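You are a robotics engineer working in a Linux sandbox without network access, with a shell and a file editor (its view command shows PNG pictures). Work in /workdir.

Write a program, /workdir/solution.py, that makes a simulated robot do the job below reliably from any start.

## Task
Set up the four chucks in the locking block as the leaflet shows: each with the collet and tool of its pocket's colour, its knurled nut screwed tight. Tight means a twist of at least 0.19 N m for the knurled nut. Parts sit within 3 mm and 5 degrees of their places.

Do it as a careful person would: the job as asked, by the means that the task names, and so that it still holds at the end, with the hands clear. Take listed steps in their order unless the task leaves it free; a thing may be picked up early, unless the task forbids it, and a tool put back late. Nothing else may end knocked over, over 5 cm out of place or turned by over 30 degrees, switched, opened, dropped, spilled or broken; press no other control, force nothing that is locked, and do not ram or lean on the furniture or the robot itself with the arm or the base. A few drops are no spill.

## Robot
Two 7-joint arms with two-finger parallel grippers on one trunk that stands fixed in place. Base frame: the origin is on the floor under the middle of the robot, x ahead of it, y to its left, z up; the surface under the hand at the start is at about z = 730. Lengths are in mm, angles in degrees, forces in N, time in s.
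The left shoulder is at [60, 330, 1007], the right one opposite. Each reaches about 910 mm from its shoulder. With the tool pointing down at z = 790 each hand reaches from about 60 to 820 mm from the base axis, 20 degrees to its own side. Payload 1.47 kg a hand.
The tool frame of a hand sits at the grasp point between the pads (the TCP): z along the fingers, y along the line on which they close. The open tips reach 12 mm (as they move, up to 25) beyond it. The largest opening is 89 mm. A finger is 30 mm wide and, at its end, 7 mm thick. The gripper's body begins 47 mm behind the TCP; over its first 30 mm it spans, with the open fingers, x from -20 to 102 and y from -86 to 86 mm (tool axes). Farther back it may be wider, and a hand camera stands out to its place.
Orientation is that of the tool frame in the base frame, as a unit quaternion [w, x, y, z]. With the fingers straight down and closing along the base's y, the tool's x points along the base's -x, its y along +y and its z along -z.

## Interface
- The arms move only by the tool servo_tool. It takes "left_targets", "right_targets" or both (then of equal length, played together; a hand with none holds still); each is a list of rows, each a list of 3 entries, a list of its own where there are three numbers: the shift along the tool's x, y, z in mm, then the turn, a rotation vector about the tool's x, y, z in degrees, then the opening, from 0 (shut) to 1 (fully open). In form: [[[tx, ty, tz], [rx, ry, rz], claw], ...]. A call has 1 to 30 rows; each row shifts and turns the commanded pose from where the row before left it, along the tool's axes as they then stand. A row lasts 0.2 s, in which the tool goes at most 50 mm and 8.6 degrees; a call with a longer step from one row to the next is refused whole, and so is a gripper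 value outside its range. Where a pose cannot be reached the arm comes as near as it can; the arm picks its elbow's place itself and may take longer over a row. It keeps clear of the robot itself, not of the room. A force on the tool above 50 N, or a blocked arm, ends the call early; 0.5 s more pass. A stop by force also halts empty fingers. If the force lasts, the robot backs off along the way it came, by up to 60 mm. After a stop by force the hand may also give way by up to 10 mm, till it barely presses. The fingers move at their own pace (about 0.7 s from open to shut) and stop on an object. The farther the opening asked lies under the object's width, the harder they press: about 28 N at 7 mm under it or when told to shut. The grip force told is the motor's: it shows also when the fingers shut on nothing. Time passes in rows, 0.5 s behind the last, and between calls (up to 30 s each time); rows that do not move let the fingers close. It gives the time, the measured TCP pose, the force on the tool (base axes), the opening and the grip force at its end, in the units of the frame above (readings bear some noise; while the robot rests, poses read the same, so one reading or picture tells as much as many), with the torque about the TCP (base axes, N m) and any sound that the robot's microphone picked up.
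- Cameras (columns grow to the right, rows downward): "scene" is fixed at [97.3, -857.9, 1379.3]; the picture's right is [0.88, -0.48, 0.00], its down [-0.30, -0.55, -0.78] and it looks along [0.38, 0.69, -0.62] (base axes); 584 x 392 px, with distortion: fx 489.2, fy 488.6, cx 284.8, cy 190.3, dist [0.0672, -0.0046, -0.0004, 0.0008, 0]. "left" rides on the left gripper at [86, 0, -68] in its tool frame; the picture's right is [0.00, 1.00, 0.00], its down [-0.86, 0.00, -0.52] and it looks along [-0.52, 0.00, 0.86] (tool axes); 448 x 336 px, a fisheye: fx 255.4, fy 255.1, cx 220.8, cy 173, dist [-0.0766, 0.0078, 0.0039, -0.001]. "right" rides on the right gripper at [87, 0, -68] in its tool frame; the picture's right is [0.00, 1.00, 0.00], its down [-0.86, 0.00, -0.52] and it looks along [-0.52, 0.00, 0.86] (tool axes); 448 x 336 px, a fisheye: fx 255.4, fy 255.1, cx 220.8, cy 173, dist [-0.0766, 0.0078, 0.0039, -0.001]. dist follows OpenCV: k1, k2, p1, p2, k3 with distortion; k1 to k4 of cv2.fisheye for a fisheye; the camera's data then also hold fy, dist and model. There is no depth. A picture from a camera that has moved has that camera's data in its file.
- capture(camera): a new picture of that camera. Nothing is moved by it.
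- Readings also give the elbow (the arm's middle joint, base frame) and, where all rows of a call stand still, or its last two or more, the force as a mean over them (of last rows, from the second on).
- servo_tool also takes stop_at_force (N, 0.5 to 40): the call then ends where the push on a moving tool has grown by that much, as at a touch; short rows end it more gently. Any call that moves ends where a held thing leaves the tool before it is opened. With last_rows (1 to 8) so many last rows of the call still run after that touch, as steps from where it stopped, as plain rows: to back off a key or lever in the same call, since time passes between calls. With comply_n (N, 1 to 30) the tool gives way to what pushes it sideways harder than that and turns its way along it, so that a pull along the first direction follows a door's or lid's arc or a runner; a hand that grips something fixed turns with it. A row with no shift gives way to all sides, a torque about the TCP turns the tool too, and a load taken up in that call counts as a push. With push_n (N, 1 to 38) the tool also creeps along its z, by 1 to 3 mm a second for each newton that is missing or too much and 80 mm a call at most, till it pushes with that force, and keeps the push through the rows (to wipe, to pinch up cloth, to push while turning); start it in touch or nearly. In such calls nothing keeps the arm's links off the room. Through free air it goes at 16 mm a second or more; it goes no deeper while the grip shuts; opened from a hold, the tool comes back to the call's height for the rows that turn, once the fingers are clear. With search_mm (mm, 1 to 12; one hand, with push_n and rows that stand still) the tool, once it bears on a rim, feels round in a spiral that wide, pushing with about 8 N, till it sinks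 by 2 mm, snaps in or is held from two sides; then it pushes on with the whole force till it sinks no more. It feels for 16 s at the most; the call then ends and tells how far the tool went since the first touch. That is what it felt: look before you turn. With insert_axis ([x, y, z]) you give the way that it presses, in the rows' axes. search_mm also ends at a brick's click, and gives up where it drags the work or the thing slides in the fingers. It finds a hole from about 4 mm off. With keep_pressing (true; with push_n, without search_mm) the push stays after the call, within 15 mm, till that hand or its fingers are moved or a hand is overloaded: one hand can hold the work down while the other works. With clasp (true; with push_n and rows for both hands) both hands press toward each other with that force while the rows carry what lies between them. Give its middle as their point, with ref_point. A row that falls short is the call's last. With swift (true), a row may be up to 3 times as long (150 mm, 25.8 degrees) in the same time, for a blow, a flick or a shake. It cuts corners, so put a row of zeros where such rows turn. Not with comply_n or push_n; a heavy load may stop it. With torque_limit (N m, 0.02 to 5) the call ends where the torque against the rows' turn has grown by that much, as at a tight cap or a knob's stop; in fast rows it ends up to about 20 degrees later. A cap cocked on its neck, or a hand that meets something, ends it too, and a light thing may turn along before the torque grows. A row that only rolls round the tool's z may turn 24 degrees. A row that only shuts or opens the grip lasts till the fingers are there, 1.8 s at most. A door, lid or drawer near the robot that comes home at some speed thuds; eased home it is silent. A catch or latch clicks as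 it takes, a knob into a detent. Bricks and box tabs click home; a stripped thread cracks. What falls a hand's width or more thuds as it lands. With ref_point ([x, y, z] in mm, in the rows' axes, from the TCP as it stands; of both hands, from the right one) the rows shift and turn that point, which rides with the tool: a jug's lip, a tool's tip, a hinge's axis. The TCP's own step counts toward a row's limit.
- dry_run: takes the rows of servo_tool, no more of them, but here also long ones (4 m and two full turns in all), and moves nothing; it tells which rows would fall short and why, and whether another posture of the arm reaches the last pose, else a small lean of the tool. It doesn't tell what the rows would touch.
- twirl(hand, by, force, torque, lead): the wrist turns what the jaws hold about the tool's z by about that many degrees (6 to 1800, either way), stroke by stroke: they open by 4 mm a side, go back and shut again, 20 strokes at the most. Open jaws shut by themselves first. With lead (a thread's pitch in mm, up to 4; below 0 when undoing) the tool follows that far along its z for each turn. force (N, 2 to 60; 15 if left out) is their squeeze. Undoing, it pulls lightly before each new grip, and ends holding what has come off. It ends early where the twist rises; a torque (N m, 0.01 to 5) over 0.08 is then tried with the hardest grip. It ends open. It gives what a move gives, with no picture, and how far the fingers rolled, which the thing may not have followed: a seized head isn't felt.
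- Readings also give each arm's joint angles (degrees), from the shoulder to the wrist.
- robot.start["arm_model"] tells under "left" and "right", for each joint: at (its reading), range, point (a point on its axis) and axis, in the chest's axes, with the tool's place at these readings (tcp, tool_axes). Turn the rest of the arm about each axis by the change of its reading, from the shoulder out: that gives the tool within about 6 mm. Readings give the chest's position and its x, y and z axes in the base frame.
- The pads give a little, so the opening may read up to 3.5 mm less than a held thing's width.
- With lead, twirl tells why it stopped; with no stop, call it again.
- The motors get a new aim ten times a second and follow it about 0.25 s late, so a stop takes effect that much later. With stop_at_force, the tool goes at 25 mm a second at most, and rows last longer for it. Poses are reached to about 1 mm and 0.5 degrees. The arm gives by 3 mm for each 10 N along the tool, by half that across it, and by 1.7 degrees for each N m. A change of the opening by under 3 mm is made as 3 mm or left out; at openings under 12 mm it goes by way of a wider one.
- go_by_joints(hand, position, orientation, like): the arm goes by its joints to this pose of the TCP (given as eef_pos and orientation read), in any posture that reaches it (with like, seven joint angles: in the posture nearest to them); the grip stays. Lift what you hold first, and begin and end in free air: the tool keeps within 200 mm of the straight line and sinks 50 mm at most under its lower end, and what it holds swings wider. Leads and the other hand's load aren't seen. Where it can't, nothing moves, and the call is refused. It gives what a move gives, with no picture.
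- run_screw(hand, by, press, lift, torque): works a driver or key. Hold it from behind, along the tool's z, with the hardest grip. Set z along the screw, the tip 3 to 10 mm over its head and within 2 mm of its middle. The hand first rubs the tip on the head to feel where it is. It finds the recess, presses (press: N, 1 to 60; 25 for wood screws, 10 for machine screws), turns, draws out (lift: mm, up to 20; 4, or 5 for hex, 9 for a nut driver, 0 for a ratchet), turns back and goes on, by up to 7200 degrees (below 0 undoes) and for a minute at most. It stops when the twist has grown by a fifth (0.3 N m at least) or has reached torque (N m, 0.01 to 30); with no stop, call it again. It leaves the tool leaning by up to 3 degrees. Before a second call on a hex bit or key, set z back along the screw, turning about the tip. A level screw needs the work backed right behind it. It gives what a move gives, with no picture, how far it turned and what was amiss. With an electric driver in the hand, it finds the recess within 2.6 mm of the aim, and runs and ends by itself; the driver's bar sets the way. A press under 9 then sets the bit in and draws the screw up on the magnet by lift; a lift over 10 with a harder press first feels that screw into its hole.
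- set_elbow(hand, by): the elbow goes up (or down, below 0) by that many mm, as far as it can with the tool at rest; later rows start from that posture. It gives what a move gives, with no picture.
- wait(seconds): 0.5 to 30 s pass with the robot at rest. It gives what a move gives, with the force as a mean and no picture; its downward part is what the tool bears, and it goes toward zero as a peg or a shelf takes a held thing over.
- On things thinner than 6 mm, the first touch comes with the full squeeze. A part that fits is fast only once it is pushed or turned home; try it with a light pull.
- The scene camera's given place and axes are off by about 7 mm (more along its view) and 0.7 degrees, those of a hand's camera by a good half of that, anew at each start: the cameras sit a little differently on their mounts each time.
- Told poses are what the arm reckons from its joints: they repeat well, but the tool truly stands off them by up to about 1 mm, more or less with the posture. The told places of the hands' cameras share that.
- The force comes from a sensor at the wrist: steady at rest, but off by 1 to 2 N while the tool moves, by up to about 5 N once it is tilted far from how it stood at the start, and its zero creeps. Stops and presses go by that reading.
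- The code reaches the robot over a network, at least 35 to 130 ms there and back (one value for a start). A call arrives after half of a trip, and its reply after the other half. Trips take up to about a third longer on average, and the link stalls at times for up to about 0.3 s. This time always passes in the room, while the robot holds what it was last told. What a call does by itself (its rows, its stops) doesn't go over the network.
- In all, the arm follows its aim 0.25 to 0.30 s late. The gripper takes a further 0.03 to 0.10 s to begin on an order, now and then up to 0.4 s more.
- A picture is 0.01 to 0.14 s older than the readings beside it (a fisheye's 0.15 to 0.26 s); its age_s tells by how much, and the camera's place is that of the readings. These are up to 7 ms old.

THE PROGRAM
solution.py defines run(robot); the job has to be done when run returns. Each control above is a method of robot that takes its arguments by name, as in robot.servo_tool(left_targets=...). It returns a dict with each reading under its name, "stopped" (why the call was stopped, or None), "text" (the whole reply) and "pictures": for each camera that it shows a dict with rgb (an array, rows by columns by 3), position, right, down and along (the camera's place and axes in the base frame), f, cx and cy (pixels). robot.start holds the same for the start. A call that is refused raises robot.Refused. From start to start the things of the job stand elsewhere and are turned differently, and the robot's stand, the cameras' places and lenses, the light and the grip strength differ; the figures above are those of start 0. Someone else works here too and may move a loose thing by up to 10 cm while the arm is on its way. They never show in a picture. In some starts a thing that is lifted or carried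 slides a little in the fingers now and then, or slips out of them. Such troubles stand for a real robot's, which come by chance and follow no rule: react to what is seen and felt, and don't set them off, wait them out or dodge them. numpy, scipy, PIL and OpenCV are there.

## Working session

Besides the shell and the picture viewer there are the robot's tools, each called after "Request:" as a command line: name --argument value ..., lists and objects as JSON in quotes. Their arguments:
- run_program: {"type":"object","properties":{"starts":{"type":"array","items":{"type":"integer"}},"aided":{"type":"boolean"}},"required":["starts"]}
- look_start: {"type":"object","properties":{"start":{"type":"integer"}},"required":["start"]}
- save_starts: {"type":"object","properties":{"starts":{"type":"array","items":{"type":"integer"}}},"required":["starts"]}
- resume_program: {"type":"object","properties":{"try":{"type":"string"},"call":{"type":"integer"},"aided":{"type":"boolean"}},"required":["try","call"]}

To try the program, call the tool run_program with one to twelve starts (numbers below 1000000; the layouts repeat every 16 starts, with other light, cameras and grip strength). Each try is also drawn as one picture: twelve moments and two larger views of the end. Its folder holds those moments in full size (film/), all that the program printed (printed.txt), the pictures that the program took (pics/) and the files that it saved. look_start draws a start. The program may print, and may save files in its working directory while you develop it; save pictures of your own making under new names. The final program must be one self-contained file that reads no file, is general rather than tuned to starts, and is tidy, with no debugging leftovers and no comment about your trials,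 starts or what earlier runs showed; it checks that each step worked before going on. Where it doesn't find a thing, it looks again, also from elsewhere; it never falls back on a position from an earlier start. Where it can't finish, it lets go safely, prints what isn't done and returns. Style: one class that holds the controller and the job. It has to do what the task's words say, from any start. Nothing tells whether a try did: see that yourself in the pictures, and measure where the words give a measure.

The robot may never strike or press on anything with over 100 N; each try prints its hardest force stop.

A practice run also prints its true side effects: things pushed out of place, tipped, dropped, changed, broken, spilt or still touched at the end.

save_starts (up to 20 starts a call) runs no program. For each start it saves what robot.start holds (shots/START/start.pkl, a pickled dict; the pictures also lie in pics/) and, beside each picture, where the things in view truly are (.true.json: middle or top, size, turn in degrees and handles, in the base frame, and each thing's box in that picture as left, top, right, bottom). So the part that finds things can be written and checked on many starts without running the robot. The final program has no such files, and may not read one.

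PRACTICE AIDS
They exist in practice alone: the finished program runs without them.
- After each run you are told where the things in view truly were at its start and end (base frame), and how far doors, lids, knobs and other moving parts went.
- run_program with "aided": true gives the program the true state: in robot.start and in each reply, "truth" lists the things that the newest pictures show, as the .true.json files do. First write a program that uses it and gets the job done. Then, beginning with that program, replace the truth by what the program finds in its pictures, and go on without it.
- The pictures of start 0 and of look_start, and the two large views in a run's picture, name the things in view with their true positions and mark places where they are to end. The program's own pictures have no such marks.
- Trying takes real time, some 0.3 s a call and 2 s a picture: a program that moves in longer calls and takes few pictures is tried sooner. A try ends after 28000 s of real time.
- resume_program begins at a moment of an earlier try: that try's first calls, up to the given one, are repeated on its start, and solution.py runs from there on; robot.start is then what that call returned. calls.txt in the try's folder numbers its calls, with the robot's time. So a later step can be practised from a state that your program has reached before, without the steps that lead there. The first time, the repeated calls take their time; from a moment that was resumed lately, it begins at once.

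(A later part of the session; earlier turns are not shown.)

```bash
        self.opening = {hand: min(self.state[hand + '_width'], FULL_OPENING) for hand in SIDES}
        # Each arm reckons its own place a little differently, so each has its own idea of where the site is.
        self.site = {hand: pose((500, 0, 742)) for hand in SIDES}
        self.camera_error = {hand: np.zeros(6) for hand in SIDES}
        self.camera_seat = {hand: inverse(self.told_pose(hand)) @ self.start_view(hand).mount for hand in SIDES}
        self.wood = {}
        self.leaflet = None
        self.parts = []
        self.stacks = [[] for _ in POCKETS]
        self.tight = [False for _ in POCKETS]
        self.load = None
        self.parked = set()

    def told_pose(self, hand):
        w, x, y, z = self.state[hand + '_orientation']
        return pose(self.state[hand + '_eef_pos'], Rotation.from_quat([x, y, z, w]).as_rotvec(degrees=True))

    def tool(self, hand):
        return inverse(self.site[hand]) @ self.told_pose(hand)

    def width(self, hand):
        return self.state[hand + '_width']

    def start_view(self, hand):
        return make_view(hand, self.robot.start['pictures'][hand], self.robot.start[hand + '_width'])

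    # ------------------------------------------------------------------------------------------ the site

    def aim(self, view):
        """Place a view's camera in the site by what is known so far."""
        error, mount = self.camera_error[view.hand], inverse(self.site[view.hand]) @ view.mount
        view.eye, view.tool = mount @ pose(error[:3], error[3:]), mount @ inverse(self.camera_seat[view.hand])
        view.clear = clear_pixels(view, view.tool, 2 if error.any() else 12)
        return view

    def read(self, view):
        """Work out what a view would show without any parts, and what its pixels look like."""
        view.bare_depth, view.bare_look = fixture_backdrop(self.aim(view), self.leaflet)
        board = view.rgb[(view.bare_look == WOOD) & (view.clear > 0)]
        if len(board) > 3000 or view.hand not in self.wood:
            self.wood[view.hand] = np.median(board, 0) if len(board) else np.array([175, 155, 122])
        view.like, view.sprites = likeness(view, self.wood[view.hand]), {}
        return view

    def find_block(self, views):
        """Put the site where the row of colour labels and pockets is; False if the views don't show it."""
        xs, ys = np.arange(-300, 500, 3), np.arange(-600, 600, 3)
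        plane = grid(xs, ys, [BLOCK_TOP])
        maps = np.zeros((BLACK + 1, len(xs), len(ys)), np.float32)
        for view in map(self.aim, views):
            like = likeness(view, np.percentile(view.rgb[..., 1], 80) * np.array([1.12, 1, 0.8]))
            label = np.where(view.clear, like.argmax(0), UNKNOWN).astype(np.uint8)
            for material, layer in enumerate(maps):
                shown = sample(np.float32(label == material), project(view, plane)).reshape(layer.shape)
                np.maximum(layer, cv2.GaussianBlur(shown, (0, 0), 1.2), out=layer)
        marks = [(c, -34, y + dy) for c, (_, y) in enumerate(POCKETS) for dy in (-12, 0, 12)]
        marks += [(BLACK, x, y) for x, y in POCKETS]
        fits = []
        for yaw in range(-20, 21, 2):
            score = sum(np.roll(maps[material], -np.rint(carried(turned('z', yaw), (x, y, 0))[:2] / 3).astype(int),
                                (0, 1)) for material, x, y in marks) / len(marks)
            row, column = np.unravel_index(score.argmax(), score.shape)
            fits.append((score.max(), xs[row], ys[column], yaw))
        score, x, y, yaw = max(fits)
        if score > 0.45:
            self.site = {hand: site @ pose((x, y, 0), yaw * UP) for hand, site in self.site.items()}
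        return score > 0.45

    def calibrate(self, hand, views, height_slack):
        """Fit an arm's site and the error of its camera's mount to the edges of the fixtures."""
        contour, first = fixture_contour(), self.site[hand]
        slack = np.array([10, 10, height_slack, 2, 3, 3, 6, 0.5, 0.5, 0.5])

        def apply(values):
            self.site[hand], self.camera_error[hand] = first @ pose(values[:3], values[3] * UP), values[4:]
            for view in views:
                view.eye = inverse(self.site[hand]) @ view.mount @ pose(values[4:7], values[7:])

        def misses(values):
            apply(values * slack)
            return np.concatenate([edge_misses(view, *found) for view, found in zip(views, edges)] + [values])

        values = np.concatenate([np.zeros(4), self.camera_error[hand]]) / slack
        for reach in (9, 6, 4, 3, 2):
            edges = [matched_edges(view, contour, reach) for view in map(self.aim, views)]
            values = least_squares(misses, values, loss='cauchy', f_scale=reach / 5, max_nfev=8).x
            apply(values * slack)

    def find_leaflet(self, views):
        """Find the leaning leaflet, which stands in the hands' way behind the board."""
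        yaws = np.arange(-20, 21, 2.5)
        places = grid(np.arange(130, 300, 6), np.arange(-240, 241, 12), [TABLE_TOP])
        face = grid([0], np.linspace(-0.49, 0.49, 15) * LEAFLET.width, (8, 25, 60, 120))
        frames = np.array([turned('z', yaw) @ turned('y', LEAFLET.lean) for yaw in yaws])
        points = np.float32(carried(frames, face) + places[:, None, None])
        score = 0
        for view in views:
            paper = np.maximum(view.like[WHITE], view.like[FLANK]) > view.like[TABLE]
            vote = np.where(paper, 1, -3 * (view.like[TABLE] > 50)) * (view.bare_look == TABLE) * view.clear
            score += sample(np.float32(vote), project(view, points)).sum(2)
        place, yaw = np.unravel_index(score.argmax(), score.shape)
        self.leaflet = pose(places[place]) @ frames[yaw]

    # ------------------------------------------------------------------------------------------ the parts

    def missing(self):
        """The kinds of part of which fewer are known than the job needs."""
        known = [part.model for part in self.parts]
        return [model for model in OUTLINES if known.count(model) < (4 if model[1] is None else 1)]

    def others(self, part):
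        return [other for other in self.parts if other is not part]

    def detect(self, views):
        """Add the missing parts that the views show, the plainest first."""
        count = None
        while self.missing() and count != len(self.parts):
            count = len(self.parts)
            for view in views:
                stage(view, self.parts)
            material = {model: BLACK if model[1] is None else model[1] for model in self.missing()}
            found = seeds(sorted(set(material.values())), views)
            rivals = [fit_at(model, seed, best_views(views, seed, 5))
                      for model in material for seed in found[material[model]]]
            while self.adopt_best(rivals, views):
                pass

    def adopt_best(self, rivals, views):
        """Take on the rival that the views speak for most, if they do for any."""
        rivals[:] = [part for part in rivals if part.model in self.missing()]
        scores = [support(part, best_views(views, patch_of(part), 8)) for part in rivals]
        scores = [score * (score > 0.25 * sight) for score, sight in scores]
        if not any(scores):
            return False
        part = rivals.pop(int(np.argmax(scores)))
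        self.parts.append(settle(part, best_views(views, patch_of(part), 6)))
        for view in best_views(views, patch_of(part), len(views)):
            stage(view, self.parts)
        return True

    def confirm(self, part, views):
        """Bring a part's pose up to date with new views; False if they don't show it where it was."""
        for view in views:
            stage(view, self.others(part))
        fits = [part, fit_at(part.model, patch_of(part), views)] if len(views) > 1 else [part]
        fits = [settle(fit, views) for fit in fits]
        scores = [support(fit, views) for fit in fits]
        best = int(np.argmax([score * (1 if k else 1.08) for k, (score, _) in enumerate(scores)]))
        if scores[best][0] < 0.25 * scores[best][1]:
            return False
        vars(part).update(vars(with_slots(fits[best], views)))
        return True
E
cat > s5_move.py <<'E'

    # ------------------------------------------------------------------------------------------ motions

    def call(self, control, **arguments):
        """Use one of the robot's controls and keep its readings."""
        reply = getattr(self.robot, control)(**arguments)
        self.state.update(reply)
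        return reply

    def servo(self, hand, rows, **options):
        """Play rows of shifts and turns; tells why they ended early, if they did."""
        rows = [[list(map(float, shift)), list(map(float, turn)), self.opening[hand] / FULL_OPENING]
                for shift, turn in rows]
        for first in range(0, len(rows), 30):
            stopped = self.call('servo_tool', **{hand + '_targets': rows[first:first + 30]}, **options)['stopped']
            if stopped:
                return stopped
        return None

    def glide(self, hand, goal, step=30.0, **options):
        """Move the tool along a straight line."""
        start = self.tool(hand)
        shift, turn = carried(inverse(start), goal[:3, 3]), turn_between(start, goal)
        count = int(max(np.linalg.norm(shift) / step, np.linalg.norm(turn) / 6)) + 1
        rows = [(carried(pose(turn=-turn * k / count), shift / count), turn / count) for k in range(count)]
        return self.servo(hand, rows, **options)

    def line_up(self, hand, goal, within=0.4):
        """Move the tool to a pose nearby, and make up for what the arm falls short."""
        for _ in range(4):
            tool = self.tool(hand)
            if np.linalg.norm((goal - tool)[:2, 3]) < within and abs((goal - tool)[2, 3]) < 1 \
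                    and np.linalg.norm(turn_between(tool, goal)) < 0.5:
                return
            self.require_free(self.glide(hand, goal, 15.0))

    @staticmethod
    def require_free(stopped):
        if stopped:
            raise RuntimeError('a move ended early: ' + stopped)

    def lower(self, hand, goal, force=5.0, step=3.0):
        """Move gently to a pose; True if something was touched on the way."""
        return self.glide(hand, goal, step, stop_at_force=force) is not None

    def set_fingers(self, hand, opening):
        self.opening[hand] = min(opening, FULL_OPENING)
        self.servo(hand, [(np.zeros(3), np.zeros(3))])

    def postures(self, hand, goals, joints=None):
        """For many tool poses: the arm's posture, and whether it gets there."""
        return arm_postures(self.arms[hand], SIDES[hand], inverse(self.chest) @ self.site[hand] @ goals, joints)

    def arm_room(self, hand, ground, joints):
        """For many postures: the tool's pose, and how far the forearm stays over all that is on the table."""
        points, _, tools = arm_chain(self.arms[hand], joints)
        chest = inverse(self.site[hand]) @ self.chest
        forearm = carried(chest, np.linspace(points[:, 3], points[:, 4], 6, axis=1))
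        return chest @ tools, (forearm[..., 2] - ground.far[map_cells(forearm)]).min(1) - 60

    def ground(self):
        return terrain(self.leaflet, self.others(self.load and self.load.part))

    def way_room(self, hand, ground, first, last):
        """How far the hand, its load and the forearm stay clear at each step of a move by the joints."""
        tools, room = self.arm_room(hand, ground, np.linspace(first, last, 41))
        points = [body_points(), finger_points(round(self.width(hand)))[::5]]
        if self.load:
            points.append(carried(self.load.hold, skin_of(self.load.part.model, 8.0)))
        sag = tools[[0, -1], 2, 3].min() - tools[:, 2, 3].min()
        return np.minimum(room, room_over(ground.wide, tools, np.vstack(points))) - 1000 * (sag > 45)

    def overhead(self, hand, frame, height, joints=None):
        """A pose that the arm reaches over a given one, at a height or more, and its posture."""
        shoulder = carried(inverse(self.site[hand]) @ self.chest, self.arms[hand]['point'][0])
        lift, inward = max(height - frame[2, 3], 0), unit((shoulder - frame[:3, 3]) * (1, 1, 0))
        goals = np.array([pose(lift * (UP + share * inward)) @ frame for share in (0, 0.15, 0.3, 0.5)])
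        joints, reached = self.postures(hand, goals, joints if joints is None else np.tile(joints, (4, 1)))
        return (goals[reached.argmax()], joints[reached.argmax()]) if reached.any() else None

    def travel(self, hand, goal):
        """Take a hand to a pose, rising as far as is needed to clear all on the way."""
        for other in SIDES:
            if other != hand and other not in self.parked:
                self.park(other)
        self.parked.discard(hand)
        self.cross(hand, goal)

    def cross(self, hand, goal):
        ground, start = self.ground(), self.tool(hand)
        now, final = np.array(self.state[hand + '_joint angles']), self.overhead(hand, goal, -np.inf)
        margin = np.minimum(np.linspace(4, 164, 41), np.linspace(164, 4, 41)).clip(max=20)
        for height in np.arange(min(start[2, 3], goal[2, 3]), 420, 20) if final else ():
            first = self.overhead(hand, start, height, now) if height > start[2, 3] else (start, now)
            last = self.overhead(hand, goal, height, final[1])
            if first and last and (self.way_room(hand, ground, first[1], last[1]) > margin).all():
                if first[0] is not start:
                    self.require_free(self.glide(hand, first[0]))
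                self.swing(hand, *last)
                if height > goal[2, 3]:
                    self.require_free(self.glide(hand, goal))
                return
        raise RuntimeError('there is no clear way for the %s hand' % hand)

    def swing(self, hand, goal, joints):
        goal = self.site[hand] @ goal
        x, y, z, w = Rotation.from_matrix(goal[:3, :3]).as_quat().tolist()
        self.require_free(self.call('go_by_joints', hand=hand, position=goal[:3, 3].tolist(),
                                    orientation=[w, x, y, z], like=joints.tolist())['stopped'])

    def park(self, hand):
        side = SIDES[hand]
        rest = self.chest @ pose((260, 600 * side, 20), 235 * side * UP) @ turned('y', 180)
        self.cross(hand, inverse(self.site[hand]) @ rest)
        self.parked.add(hand)

    # ------------------------------------------------------------------------------------------ looking

    def snap(self, hand):
        """A new view from where a hand is, once it has come to rest."""
        self.call('wait', seconds=0.5)
        return make_view(hand, self.call('capture', camera=hand)['pictures'][hand], self.width(hand))

    def viewpoints(self, hand, point, choices):
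        """Tool poses that have a point in the picture's middle, for choices of distance, turn and outward lean."""
        shoulder = carried(inverse(self.site[hand]) @ self.chest, self.arms[hand]['point'][0])
        bearing = np.degrees(np.arctan2(*(point - shoulder)[1::-1]))
        frames = []
        for distance, turn, lean in choices:
            frame = turned('z', bearing) @ turned('y', -lean) @ turned('z', 180 + SIDES[hand] * turn) @ turned('y', 180)
            frames.append(pose(point - carried(frame @ self.camera_seat[hand], distance * UP)) @ frame)
        return np.array(frames)

    def view_of(self, hand, point, distance, turn, lean):
        """A list with the view of a point taken that way, or an empty one if the arm can't get there."""
        goal = self.viewpoints(hand, np.array(point, float), [(distance, turn, lean)])
        if not self.postures(hand, goal)[1][0]:
            return []
        self.travel(hand, goal[0])
        return [self.snap(hand)]

    def nearer_hand(self, point):
        return 'left' if carried(self.site['left'], point)[1] > 0 else 'right'

    def close_view(self, hand, point, earlier, target=None):
        """A near and open view of a point, from another side than the earlier ones."""
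        choices = grid((190, 240, 300), np.arange(-150, 151, 30), (0, 20, 40, 55))
        goals, ground = self.viewpoints(hand, point, choices), self.ground()
        joints, reached = self.postures(hand, goals)
        room = np.minimum(room_over(ground.far, goals, np.vstack([body_points(), finger_points(89)])[::9]),
                          self.arm_room(hand, ground, joints)[1])
        eyes = (goals @ self.camera_seat[hand])[:, :3, 3]
        sight = np.linspace(point, eyes, 60, axis=1)[:, 3:]
        hidden = (sight[..., 2] < terrain(self.leaflet, self.others(target)).wide[map_cells(sight)]).sum(1)
        cost = choices[:, 0] / 12 + strain(joints) / 3 + 6 * hidden.clip(max=4) + 1000 * (~reached | (room < 15))
        cost += np.abs(joints - self.state[hand + '_joint angles']).max(1) / 40
        cost += np.maximum(angle_between(eyes - point, UP) - 32, 0) / 2
        for view in earlier:
            cost += np.maximum(45 - angle_between(eyes - point, view.eye[:3, 3] - point), 0) / 2
        if cost.min() >= 1000:
            raise RuntimeError('the %s hand has no place to look from' % hand)
        self.set_fingers(hand, FULL_OPENING) if self.opening[hand] < FULL_OPENING else None
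        self.travel(hand, goals[cost.argmin()])
        return self.read(self.snap(hand))

    def table_views(self, hand, turn=0):
        """Views straight down on a hand's half of the table."""
        side, views = SIDES[hand], []
        self.set_fingers(hand, FULL_OPENING)
        for x, y in ((-120, 330), (70, 390), (70, 130), (-120, 110)):
            views += self.view_of(hand, (x, side * y, TABLE_TOP), 330, turn, 30 if turn == 0 else 15)
        return views

    def feel_height(self, hand):
        """Touch the block's top with the fingertips, and put the site at that height."""
        spot = np.array([0, 75.0 * SIDES[hand], BLOCK_TOP])
        goals = np.array([pose(spot, turn * UP) @ turned('y', 180) @ pose(-finger_tip(0) * UP) for turn in (0, 180)])
        joints, reached = self.postures(hand, goals)
        goal = goals[np.argmin(strain(joints) + 1000 * ~reached)]
        self.travel(hand, raised(goal, 120))
        self.set_fingers(hand, 0.0)
        if not self.lower(hand, raised(goal, 10), step=5.0) and self.lower(hand, raised(goal, -10), 3.0, 0.6):
            self.call('wait', seconds=0.5)
            self.site[hand] = self.site[hand] @ pose(UP * (self.tool(hand) - goal)[2, 3])
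        self.glide(hand, raised(goal, 120))
        self.set_fingers(hand, FULL_OPENING)

    def survey(self):
        """Find the block, set the cameras right by it, and find the leaflet and the parts."""
        views = [self.start_view(hand) for hand in SIDES]
        for hand, x in product(SIDES, (-50, 100)):
            if self.find_block(views):
                break
            views += self.view_of(hand, (x, 120 * SIDES[hand], TABLE_TOP), 400, 0, 30)
        else:
            if not self.find_block(views):
                raise RuntimeError('the locking block is not to be seen')
        for hand, side in SIDES.items():
            views += self.table_views(hand)
            for turn, lean in ((0, 5), (80, 15), (150, 10), (-80, 15), (-150, 10)):
                views += self.view_of(hand, (0, 75 * side, BLOCK_TOP), 230, turn, lean)
            own = [view for view in views if view.hand == hand]
            self.calibrate(hand, own, 10.0)
            self.feel_height(hand)
            self.calibrate(hand, own, 0.01)
        self.find_leaflet([self.read(view) for view in views])
        self.detect([self.read(view) for view in views])
        return views
E
cat > s6_job.py <<'E'

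    # ------------------------------------------------------------------------------------------ planning

    def reach_costs(self, hand, ground, goals):
        """For many tool poses: what it costs the arm to be there and to rise from there, infinite if it can't."""
        joints, reached = self.postures(hand, goals)
        reached &= self.arm_room(hand, ground, joints)[1] > 0
        if reached.any():
            reached[reached] = self.postures(hand, raised(goals[reached], 110), joints[reached])[1]
        return np.where(reached, strain(joints), np.inf)

    def plan(self, part, seats, hands=SIDES, most_slant=105):
        """The best way to take a part to one of some seats, or None."""
        kind, width, ground = KINDS[part.model[0]], grip_width(part.model), terrain(self.leaflet, self.others(part))
        # The turns about the part's axis begin with the one at which the fingers close along a level line.
        upward = part.pose[2, :3]
        first = np.degrees(np.arctan2(upward[1], upward[0])) if not is_standing(part) else 0
        turns = np.array([turned('z', first + 15 * k) for k in range(24)])
        askew = np.abs((part.pose @ turns)[:, 2, 1])
        apart = np.subtract.outer(np.arange(24), np.arange(24))
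        reach, best = {}, Record(cost=np.inf)

        def costs(key, goals):
            if key not in reach:
                reach[key] = self.reach_costs(key[0], ground, goals)
            return reach[key]

        for base, slant, frame in grips(part.model):
            if base >= best.cost:
                break
            grasps = part.pose @ turns @ frame
            able = (askew < 0.3) & (grasps[:, 2, 2] < -0.35) & (abs(slant) <= most_slant)
            if able.any():
                able[able] = hand_room(ground, grasps[able], (width, width + 9)) > 1.5
            if not able.any():
                continue
            roomy = hand_room(ground, grasps, (width + 20,)) > 2
            crowded = room_over(ground.wide, grasps, finger_points(round(width + 9))) < 4
            taking = np.where(able, base + 4 * ~roomy + 4 * crowded + 20 * askew + 12 * (1 + grasps[:, 2, 2]), np.inf)
            for hand, (k, seat) in product(hands, enumerate(seats)):
                cost = taking + costs((hand, slant), grasps) + seat.cost + 3 * (hand in self.parked)
                if cost.min() >= best.cost:
                    continue
                places = seat.pose @ turns @ frame
                drop = np.maximum(1 - hand_room(ground, places, (width, width + 9)), 0)
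                giving = np.where(drop <= kind.drop * seat.final, 1.5 * drop, np.inf)
                if np.isfinite(giving).any():
                    cost = cost[:, None] + giving + costs((hand, slant, k), places)
                    cost += np.where(apart % 12 * seat.keyed, np.inf, np.abs((apart + 12) % 24 - 12) / 8)
                    i, j = np.unravel_index(cost.argmin(), cost.shape)
                    if cost[i, j] < best.cost:
                        best = Record(cost=cost[i, j], hand=hand, part=part, seat=seat, grasp=grasps[i], slant=slant,
                                      opening=width + (20 if roomy[i] else 9), drop=drop[j],
                                      goal=seat.pose @ turns[j] @ inverse(turns[i]))
        return best if np.isfinite(best.cost) else None

    def final_seats(self, part):
        """The places in the block that are ready for a part."""
        kind, colour = part.model
        return [Record(pose=pose((x, y, KINDS[kind].seat)), pocket=k, final=True, keyed=kind == 'chuck', cost=0.0)
                for k, (x, y) in enumerate(POCKETS)
                if len(self.stacks[k]) == list(KINDS).index(kind) and colour in (None, k)]

    def spare_seats(self, part):
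        """Free places where a part can be stood upright to be taken anew."""
        ground = terrain(self.leaflet, self.others(part))
        if part.model[0] == 'chuck':
            spots = [(x, y, STAND_TOP - 48.4, STAND_TOP) for x, y in STAND_HOLES]
            spots += [(x, y, KINDS['chuck'].seat + 5, BLOCK_TOP + 5) for x, y in POCKETS]
        elif part.model[0] == 'tool':
            spots = [(*RACK_HOLES[part.model[1]], 0, RACK[4])]
        else:
            spots = [(x, y, 0, 0) for x, y in product((-115, -140), (80, 0, -80, -160, -240))]
        height = ground.wide if part.model[0] in ('chuck', 'tool') else ground.far
        return [Record(pose=pose(spot[:3]), pocket=None, final=False, keyed=False, cost=abs(spot[1]) / 100)
                for spot in np.array(spots, float)
                if height[map_cells(spot)] <= spot[3] + 1 and np.linalg.norm(spot[:3] - part.pose[:3, 3]) > 20]

    def plan_for(self, part):
        """The best next move of a part: to its seat, or to a spare place from which it gets there."""
        finals = self.final_seats(part)
        direct = self.plan(part, finals, most_slant={'chuck': 60, 'nut': 15}.get(part.model[0], 105))
        if direct and (direct.cost < 45 or part.model[0] == 'tool'):
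            return direct
        spares = self.spare_seats(part)
        while spares:
            move = self.plan(part, spares)
            if move is None:
                break
            kept, part.pose = part.pose, move.goal
            onward = self.plan(part, finals, most_slant=15)
            part.pose = kept
            if onward:
                return direct if direct and direct.cost < move.cost + 15 else move
            spares = [seat for seat in spares if seat is not move.seat]
        return direct

    # ------------------------------------------------------------------------------------------ taking and placing

    def track(self, part, hand):
        """Look at a part from where the hand is and put its pose right; raises if it isn't there."""
        view = self.read(self.snap(hand))
        stage(view, self.others(part))
        slack = (2, 2, 0.2, 0, 0, 2) if is_standing(part) else (1.5, 1.5, 1, 2, 2, 2)
        fit, share = polish(part, [view], slack, reaches=(6, 4, 3, 2))
        score, sight = support(fit, [view])
        self.log('track', part, fit, share, score, sight)
        if sight > 60 and score < 0.12 * sight:
            self.forget(part)
            raise RuntimeError('the %s is no longer where it was' % name_of(part))
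        change = fit.pose @ inverse(part.pose)
        part.pose = fit.pose
        return change

    def forget(self, part):
        self.parts = self.others(part)
        self.lost_at = patch_of(part)

    def take(self, move):
        """Pick a part up, and check that it is in the fingers."""
        hand, part, grasp = move.hand, move.part, move.grasp
        width = grip_width(part.model)
        above = 8 - hand_room(self.ground(), grasp[None], (width,))[0]
        above = max(above, carried(part.pose, skin_of(part.model))[:, 2].max() + 30 - grasp[2, 3])
        self.travel(hand, raised(grasp, above + 10))
        self.set_fingers(hand, move.opening)
        grasp = self.track(part, hand) @ grasp
        self.line_up(hand, raised(grasp, above + 10), 0.8)
        touched = self.lower(hand, grasp, 4.0, 5.0)
        grasp = self.track(part, hand) @ grasp
        if touched and self.tool(hand)[2, 3] > grasp[2, 3] + 3:
            raise RuntimeError('the fingers met something over the %s' % name_of(part))
        if not touched:
            self.line_up(hand, grasp, 0.6)
        self.set_fingers(hand, 0.0)
        self.log('shut', part)
        if not -4 < self.width(hand) - width < 3:
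            self.set_fingers(hand, move.opening)
            raise RuntimeError('the fingers did not close on the %s' % name_of(part))
        self.load = Record(hand=hand, part=part, hold=squared(inverse(self.tool(hand)) @ part.pose))
        around = terrain(self.leaflet, self.others(part))
        rise = 12 - room_over(around.wide, part.pose[None], skin_of(part.model, 4.0))[0]
        self.require_free(self.glide(hand, raised(self.tool(hand), max(rise, 20)), 10.0))

    def check_load(self, view):
        """Put right the pose of the held part in the fingers."""
        load = self.load
        if self.width(load.hand) < grip_width(load.part.model) - 4:
            raise RuntimeError('the %s has left the fingers' % name_of(load.part))
        load.part.pose = view.tool @ load.hold
        fit, share = polish(load.part, [view], (1.5, 0.3, 1.5, 0.3, 2, 2), view.tool, (6, 4, 3, 2))
        self.log('hold', load.part, fit, share)
        load.part.pose, load.hold = fit.pose, inverse(view.tool) @ fit.pose

    def site_shift(self, view):
        """By how much the fixtures lie off where the arm reckons them to be in a view."""
        stage(view, self.parts)
        contour = fixture_contour()
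        rows, columns, _ = pixels_in_sight(view, contour[:, :3])
        distance = np.linalg.norm(contour[:, :3] - view.eye[:3, 3], axis=1)
        contour = contour[(view.depth[rows, columns] > distance - 8) & (distance < 320)]
        shift = np.zeros(3)
        for reach in (3, 2):
            points, *edges = matched_edges(view, contour + np.append(shift, (0, 0, 0)), reach)
            shift += least_squares(lambda more: np.append(edge_misses(view, points + more, *edges), (shift + more) * (1, 1, 2)),
                                   np.zeros(3), loss='cauchy', f_scale=0.6).x
        return shift

    def sight_seat(self, move):
        """Look at the held part and its seat; gives the tool's pose that has the part in that seat."""
        view = self.read(self.snap(move.hand))
        stage(view, self.others(move.part))
        self.check_load(view)
        shift = self.site_shift(view)
        self.log('shift', move.part, shift)
        return pose(shift * (1, 1, 0)) @ move.goal @ inverse(self.load.hold)

    def put(self, move):
        """Carry the held part to its seat, lower it till it rests there, and let go."""
        hand, part, kind = move.hand, move.part, move.part.model[0]
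        ground = self.ground()
        above = 10 - room_over(ground.wide, move.goal[None], skin_of(part.model, 4.0))[0]
        goal = move.goal @ inverse(self.load.hold)
        self.travel(hand, raised(goal, above))
        goal = self.sight_seat(move)
        mouth = {'chuck': 9, 'collet': 10, 'tool': 37, 'nut': 12}[kind]
        if kind == 'nut':
            self.line_up(hand, raised(goal, above), 0.8)
            self.lower(hand, raised(goal, mouth), 4.0, 5.0)
        elif kind == 'chuck':
            self.line_up(hand, raised(goal, above), 0.8)
            self.lower(hand, raised(goal, 20), 4.0, 5.0)
        self.line_up(hand, raised(goal, mouth if kind != 'chuck' and kind != 'collet' else self.tool(hand)[2, 3] - goal[2, 3]))
        if kind == 'tool':
            self.log('mouth', part, self.sight_seat(move) - goal)
        touched = self.lower(hand, raised(goal, move.drop or -3), 4.0, 1.0)
        self.call('wait', seconds=0.5)
        short = (self.tool(hand) - goal)[2, 3] - move.drop
        self.log('down', part, touched, short)
        if short > 3:
            self.glide(hand, raised(goal, above))
            raise RuntimeError('the %s stops %.0f mm over its seat' % (name_of(part), short))
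        self.set_fingers(hand, grip_width(part.model) + 9)
        part.pose, part.seated, self.load = move.goal, move.seat.final, None
        if part.seated:
            self.stacks[move.seat.pocket].append(part)
        if kind != 'nut' or not part.seated:
            self.glide(hand, raised(self.tool(hand), 45), 10.0)
        self.log('placed', part)

    def tighten(self, pocket, hand):
        """Screw a nut down till its twist is reached."""
        nut = self.stacks[pocket][-1]
        turn = np.degrees(np.arctan2(*self.tool(hand)[1::-1, 0])) + 180
        self.line_up(hand, pose((*POCKETS[pocket], KINDS['nut'].seat + 37.5), turn * UP) @ turned('y', 180))
        start = self.tool(hand)[2, 3]
        for _ in range(3):
            reply = self.call('twirl', hand=hand, by=1300, force=20, torque=0.3, lead=1.5)
            self.log('twirl', nut, reply['stopped'], reply.get('fingers rolled'), start - self.tool(hand)[2, 3])
            if reply['stopped']:
                break
        self.opening[hand] = self.width(hand)
        self.tight[pocket] = 'rose to the torque' in str(reply['stopped'])
        nut.pose = raised(nut.pose, -5)
        self.glide(hand, raised(self.tool(hand), 75), 10.0)

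    # ------------------------------------------------------------------------------------------ the job

    def search(self):
        """Look for the missing parts: first round the place where one was lost, then over the whole table."""
        views = []
        hand = self.nearer_hand(self.lost_at)
        for _ in range(3):
            views.append(self.close_view(hand, np.append(self.lost_at[:2], 60), views))
        self.detect(views)
        for turn, hand in product((0, 90), sorted(SIDES, key=lambda other: other != hand)):
            if self.missing():
                views += [self.read(view) for view in self.table_views(hand, turn)]
                self.detect(views)

    def advance(self, part):
        """Make one move with a part."""
        if not (part.model[0] == 'tool' and is_standing(part)):
            hand, views = self.nearer_hand(patch_of(part)), []
            for _ in range(2 if is_standing(part) else 3):
                views.append(self.close_view(hand, patch_of(part), views, part))
            if not self.confirm(part, views):
                self.forget(part)
                raise RuntimeError('the %s is not where it was' % name_of(part))
            self.log('seen', part)
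        move = self.plan_for(part)
        if move is None:
            raise RuntimeError('no hand can take the %s' % name_of(part))
        self.log('plan', part, move)
        self.take(move)
        self.put(move)
        if part.model[0] == 'nut' and part.seated:
            self.tighten(move.seat.pocket, move.hand)

    def recover(self):
        """After a move that failed: get the hands free and find what is missing."""
        if self.load:
            hand, part = self.load.hand, self.load.part
            if self.width(hand) > grip_width(part.model) - 4:
                raise NotImplementedError('holding')
            part.pose, self.load = self.tool(hand) @ self.load.hold, None
            self.forget(part)
        for hand in SIDES:
            if hand not in self.parked and self.tool(hand)[2, 3] < 200:
                self.glide(hand, raised(self.tool(hand), 60), 10.0)
        if self.missing():
            self.search()

    def work(self):
        for kind in KINDS:
            self.checkpoint(kind)
            failures = {}
            for _ in range(14):
                ready = [part for part in self.parts if part.model[0] == kind and not part.seated and self.final_seats(part)]
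                if not ready:
                    break
                part = min(ready, key=lambda part: (failures.get(id(part), 0), not is_standing(part),
                                                    self.nearer_hand(patch_of(part)) in self.parked))
                try:
                    self.advance(part)
                except (RuntimeError, self.robot.Refused) as trouble:
                    print('Trouble:', trouble)
                    failures[id(part)] = failures.get(id(part), 0) + 1
                    self.recover()

    def run(self):
        self.survey()
        self.work()
        for hand in SIDES:
            if hand not in self.parked:
                self.park(hand)
        print('stacks', [len(stack) for stack in self.stacks], self.tight)


def run(robot):
    ChuckSetter(robot).run()
E
cat >> s3_plan.py <<'E'


def squared(hold):
    """A part's pose in the tool frame once the pads have brought its axis into the plane between them."""
    grip = carried(hold, UP * np.dot(hold[:3, 2], 15 * UP - hold[:3, 3]))
    frame = pose_along((0, 0, 0), hold[:3, 2] * (1, 0, 1), hold[:3, 0])
    frame[:3, 3] = grip * (1, 0, 1) - frame[:3, 2] * np.dot(grip - hold[:3, 3], hold[:3, 2])
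    return frame


def name_of(part):
    kind, colour = part.model
    return kind if colour is None else COLOURS[colour] + ' ' + kind
E
cat > dev_tail.py <<'E'


# ======================= development only =======================
import pickle as _pk, time as _tm, os as _os, traceback as _tb
np.set_printoptions(suppress=True, linewidth=220, precision=1)
_TN = {'twist drill': 0, 'reamer': 1, 'edge finder': 2, 'spot drill': 3}
def _model(n):
    if n == 'collet chuck': return ('chuck', None)
    if n == 'knurled nut': return ('nut', None)
    if n in _TN: return ('tool', _TN[n])
    if n.endswith(' collet'): return ('collet', COLOURS.index(n.split()[0]))
class Dev(ChuckSetter):
    n = 0; last = None
    def call(self, control, **a):
        self.n += 1
        r = ChuckSetter.call(self, control, **a)
        if 'hand' in a: self.last = a['hand']
        if r.get('stopped') and 'as much as was asked' not in r['stopped']: print('   #%d STOP %s: %s' % (self.n, control, r['stopped'][:150]))
        for k in r:
            if 'sound' in k or 'heard' in k: print('   #%d %s %s' % (self.n, k, r[k]))
        return r
    def snap(self, hand):
        v = ChuckSetter.snap(self, hand); self.lastpic = (self.n, hand); return v
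    def true(self, p):
        T = self.state.get('truth')
        if T is None: return None
        T = T['things'] if isinstance(T, dict) else T
        c = carried(self.site[self.last or 'left'], centre_of(p))
        C = [t for t in T if _model(t['name']) == p.model]
        return min(C, key=lambda t: np.linalg.norm(c - t['centre'])) if C else None
    def err(self, p):
        t = self.true(p); S = self.site[self.last or 'left']; tilt = angle_between(p.pose[:3, 2], UP)
        if t is None: return 'at %s tilt %.0f' % (centre_of(p), tilt)
        W = S @ p.pose; s = 'err %s tilt %.1f/%s' % (carried(S, centre_of(p)) - t['centre'], tilt, t['tilt'])
        if p.model[0] == 'chuck': s += ' spin %.1f' % ((np.degrees(np.arctan2(W[1, 0], W[0, 0])) - t['yaw']) % 180 - 90)
        return s
    def log(self, tag, part, *a):
        h = self.last; s = ''
        if tag in ('track', 'hold'):
            d = inverse(self.tool(h))[:3, :3] @ (patch_of(a[0]) - patch_of(part))
            s = 'moved(tool) %s rot %s %s %s' % (d, turn_between(part.pose, a[0].pose), self.err(a[0]), ' '.join('%.2f' % x for x in a[1:]))
        elif tag == 'plan':
            m = a[0]; s = 'at %s %s cost %.0f slant %d open %d drop %.1f -> %s %s' % (centre_of(part), m.hand, m.cost, m.slant, m.opening, m.drop, m.seat.pose[:3, 3], m.seat.final)
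        elif tag == 'shut': s = 'w %.1f g %.0f' % (self.width(h), self.state[h + '_grip_force'])
        elif tag in ('seen',): s = self.err(part)
        elif tag == 'mouth': s = str(a[0][:3, 3])
        elif tag == 'placed':
            if 'truth' in self.state: self.call('capture', camera=h); s = self.err(part)
        else: s = ' '.join('%.1f' % x if isinstance(x, float) else str(x) for x in a)
        print('#%d t%.0f %s %s: %s' % (self.n, self.state['time_s'], tag, name_of(part), s))
        if tag in ('track', 'hold', 'seen'):
            self.rec.append(dict(tag=tag, pic=self.lastpic, model=part.model, before=part.pose.copy(), after=a[0].pose.copy() if a else None, true=self.true(a[0] if a else part), width=self.width(h),
                                 others=[Record(**vars(p)) for p in self.others(part)], slots=part.slots_known))
    def checkpoint(self, tag):
        d = {k: v for k, v in vars(self).items() if k not in ('robot', 'state', 'rec')}; d['state'] = {k: v for k, v in self.state.items() if k != 'pictures'}
        _pk.dump(d, open('ck_%s.pkl' % tag, 'wb')); print('== checkpoint', tag, 'call', self.n, 'cpu %.0f' % _tm.process_time())
    def survey(self):
        v = ChuckSetter.survey(self)
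        print('site', {h: s[:3, 3] for h, s in self.site.items()}, self.camera_error, 'leaflet', self.leaflet[:2, 3], 'missing', self.missing())
        return v
    def advance(self, part):
        self.checkpoint('%04d' % self.n)
        ChuckSetter.advance(self, part)
def run(robot):
    R = '/workdir/dev/resume.txt'; t0 = _tm.time()
    if _os.path.exists(R) and robot.start['time_s'] > 0:
        J = Dev.__new__(Dev); vars(J).update(_pk.load(open(open(R).read().strip(), 'rb'))); J.robot = robot; J.state.update(robot.start); J.survey = lambda: None
    else: J = Dev(robot)
    J.rec = []
    try: J.run()
    except Exception: print(_tb.format_exc()[-1200:])
    J.checkpoint('end'); _pk.dump(J.rec, open('rec.pkl', 'wb')); print('real %.0f s' % (_tm.time() - t0))
E
cat > make.sh <<'E'
#!/bin/bash
# make.sh: build dev/sol.py;  make.sh dev: solution.py with logging;  make.sh go: clean solution.py
cd /workdir/src && cat s[0-9]*.py > /workdir/dev/sol.py && python -m py_compile /workdir/dev/sol.py || exit 1
if [ "$1" = go ]; then grep -v 'self\.log(\|self\.checkpoint(' /workdir/dev/sol.py > /workdir/solution.py; fi
if [ "$1" = dev ]; then cat /workdir/dev/sol.py dev_tail.py > /workdir/solution.py; fi
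E
ls s[0-9]*; ./make.sh dev; cd ../dev; cat > t7.py <<'E'
from ds import *
import time
def offline(s):
    J=setter(s); S,J.camera_error,J.leaflet,J.parts=pickle.load(open(f'/workdir/dev/det{s}.pkl','rb')); J.site={h:S for h in SIDES}
    return J
if __name__=='__main__':
  for s in map(int,sys.argv[1:]):
    J=offline(s); print('== start',s)
    for kind in KINDS:
        todo=sorted([p for p in J.parts if p.model[0]==kind],key=lambda p:not is_standing(p))
        for it in range(10):
            if not todo: break
            p=todo.pop(0); t=time.time(); m=J.plan_for(p)
            if m is None: print('  NONE',name_of(p),centre_of(p).round(),angle_between(p.pose[:3,2],UP).round(),round(time.time()-t,1)); todo.append(p); continue
            if m.cost>15 or not m.seat.final: print('  ',name_of(p),centre_of(p).round(),angle_between(p.pose[:3,2],UP).round(),m.hand,'cost',round(m.cost),'slant',m.slant,'open',m.opening,'drop',round(m.drop,1),m.seat.pose[:3,3],m.seat.final,round(time.time()-t,1))
            p.pose=m.goal
            if m.seat.final: p.seated=True; J.stacks[m.seat.pocket].append(p)
            else: todo.insert(0,p)
E
export OMP_NUM_THREADS=1; (timeout 500 python t7.py 0 1 2 3 4 5 6 7 > o0.txt 2>&1 & timeout 500 python t7.py 8 9 10 11 12 13 14 15 >o1.txt 2>&1; wait); cat o0.txt o1.txt
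```

```text
s0_head.py
s1_geom.py
s2_see.py
s3_fine.py
s3_plan.py
s4_class.py
s5_move.py
s6_job.py
== start 0
Traceback (most recent call last):
  File "/workdir/dev/t7.py", line 9, in <module>
    for kind in KINDS:
                ^^^^^
NameError: name 'KINDS' is not defined. Did you mean: 'TINTS'?
== start 8
Traceback (most recent call last):
  File "/workdir/dev/t7.py", line 9, in <module>
    for kind in KINDS:
                ^^^^^
NameError: name 'KINDS' is not defined. Did you mean: 'TINTS'?  File "<stdin>", line 97
    ""","""    return moved(part, fits[best][0].pose)
        ^^^^^^^^^^^^^^^^^^^^^^^^^^^^^^^^^^^^^^^^^^^^^
SyntaxError: invalid syntax. Perhaps you forgot a comma?
```

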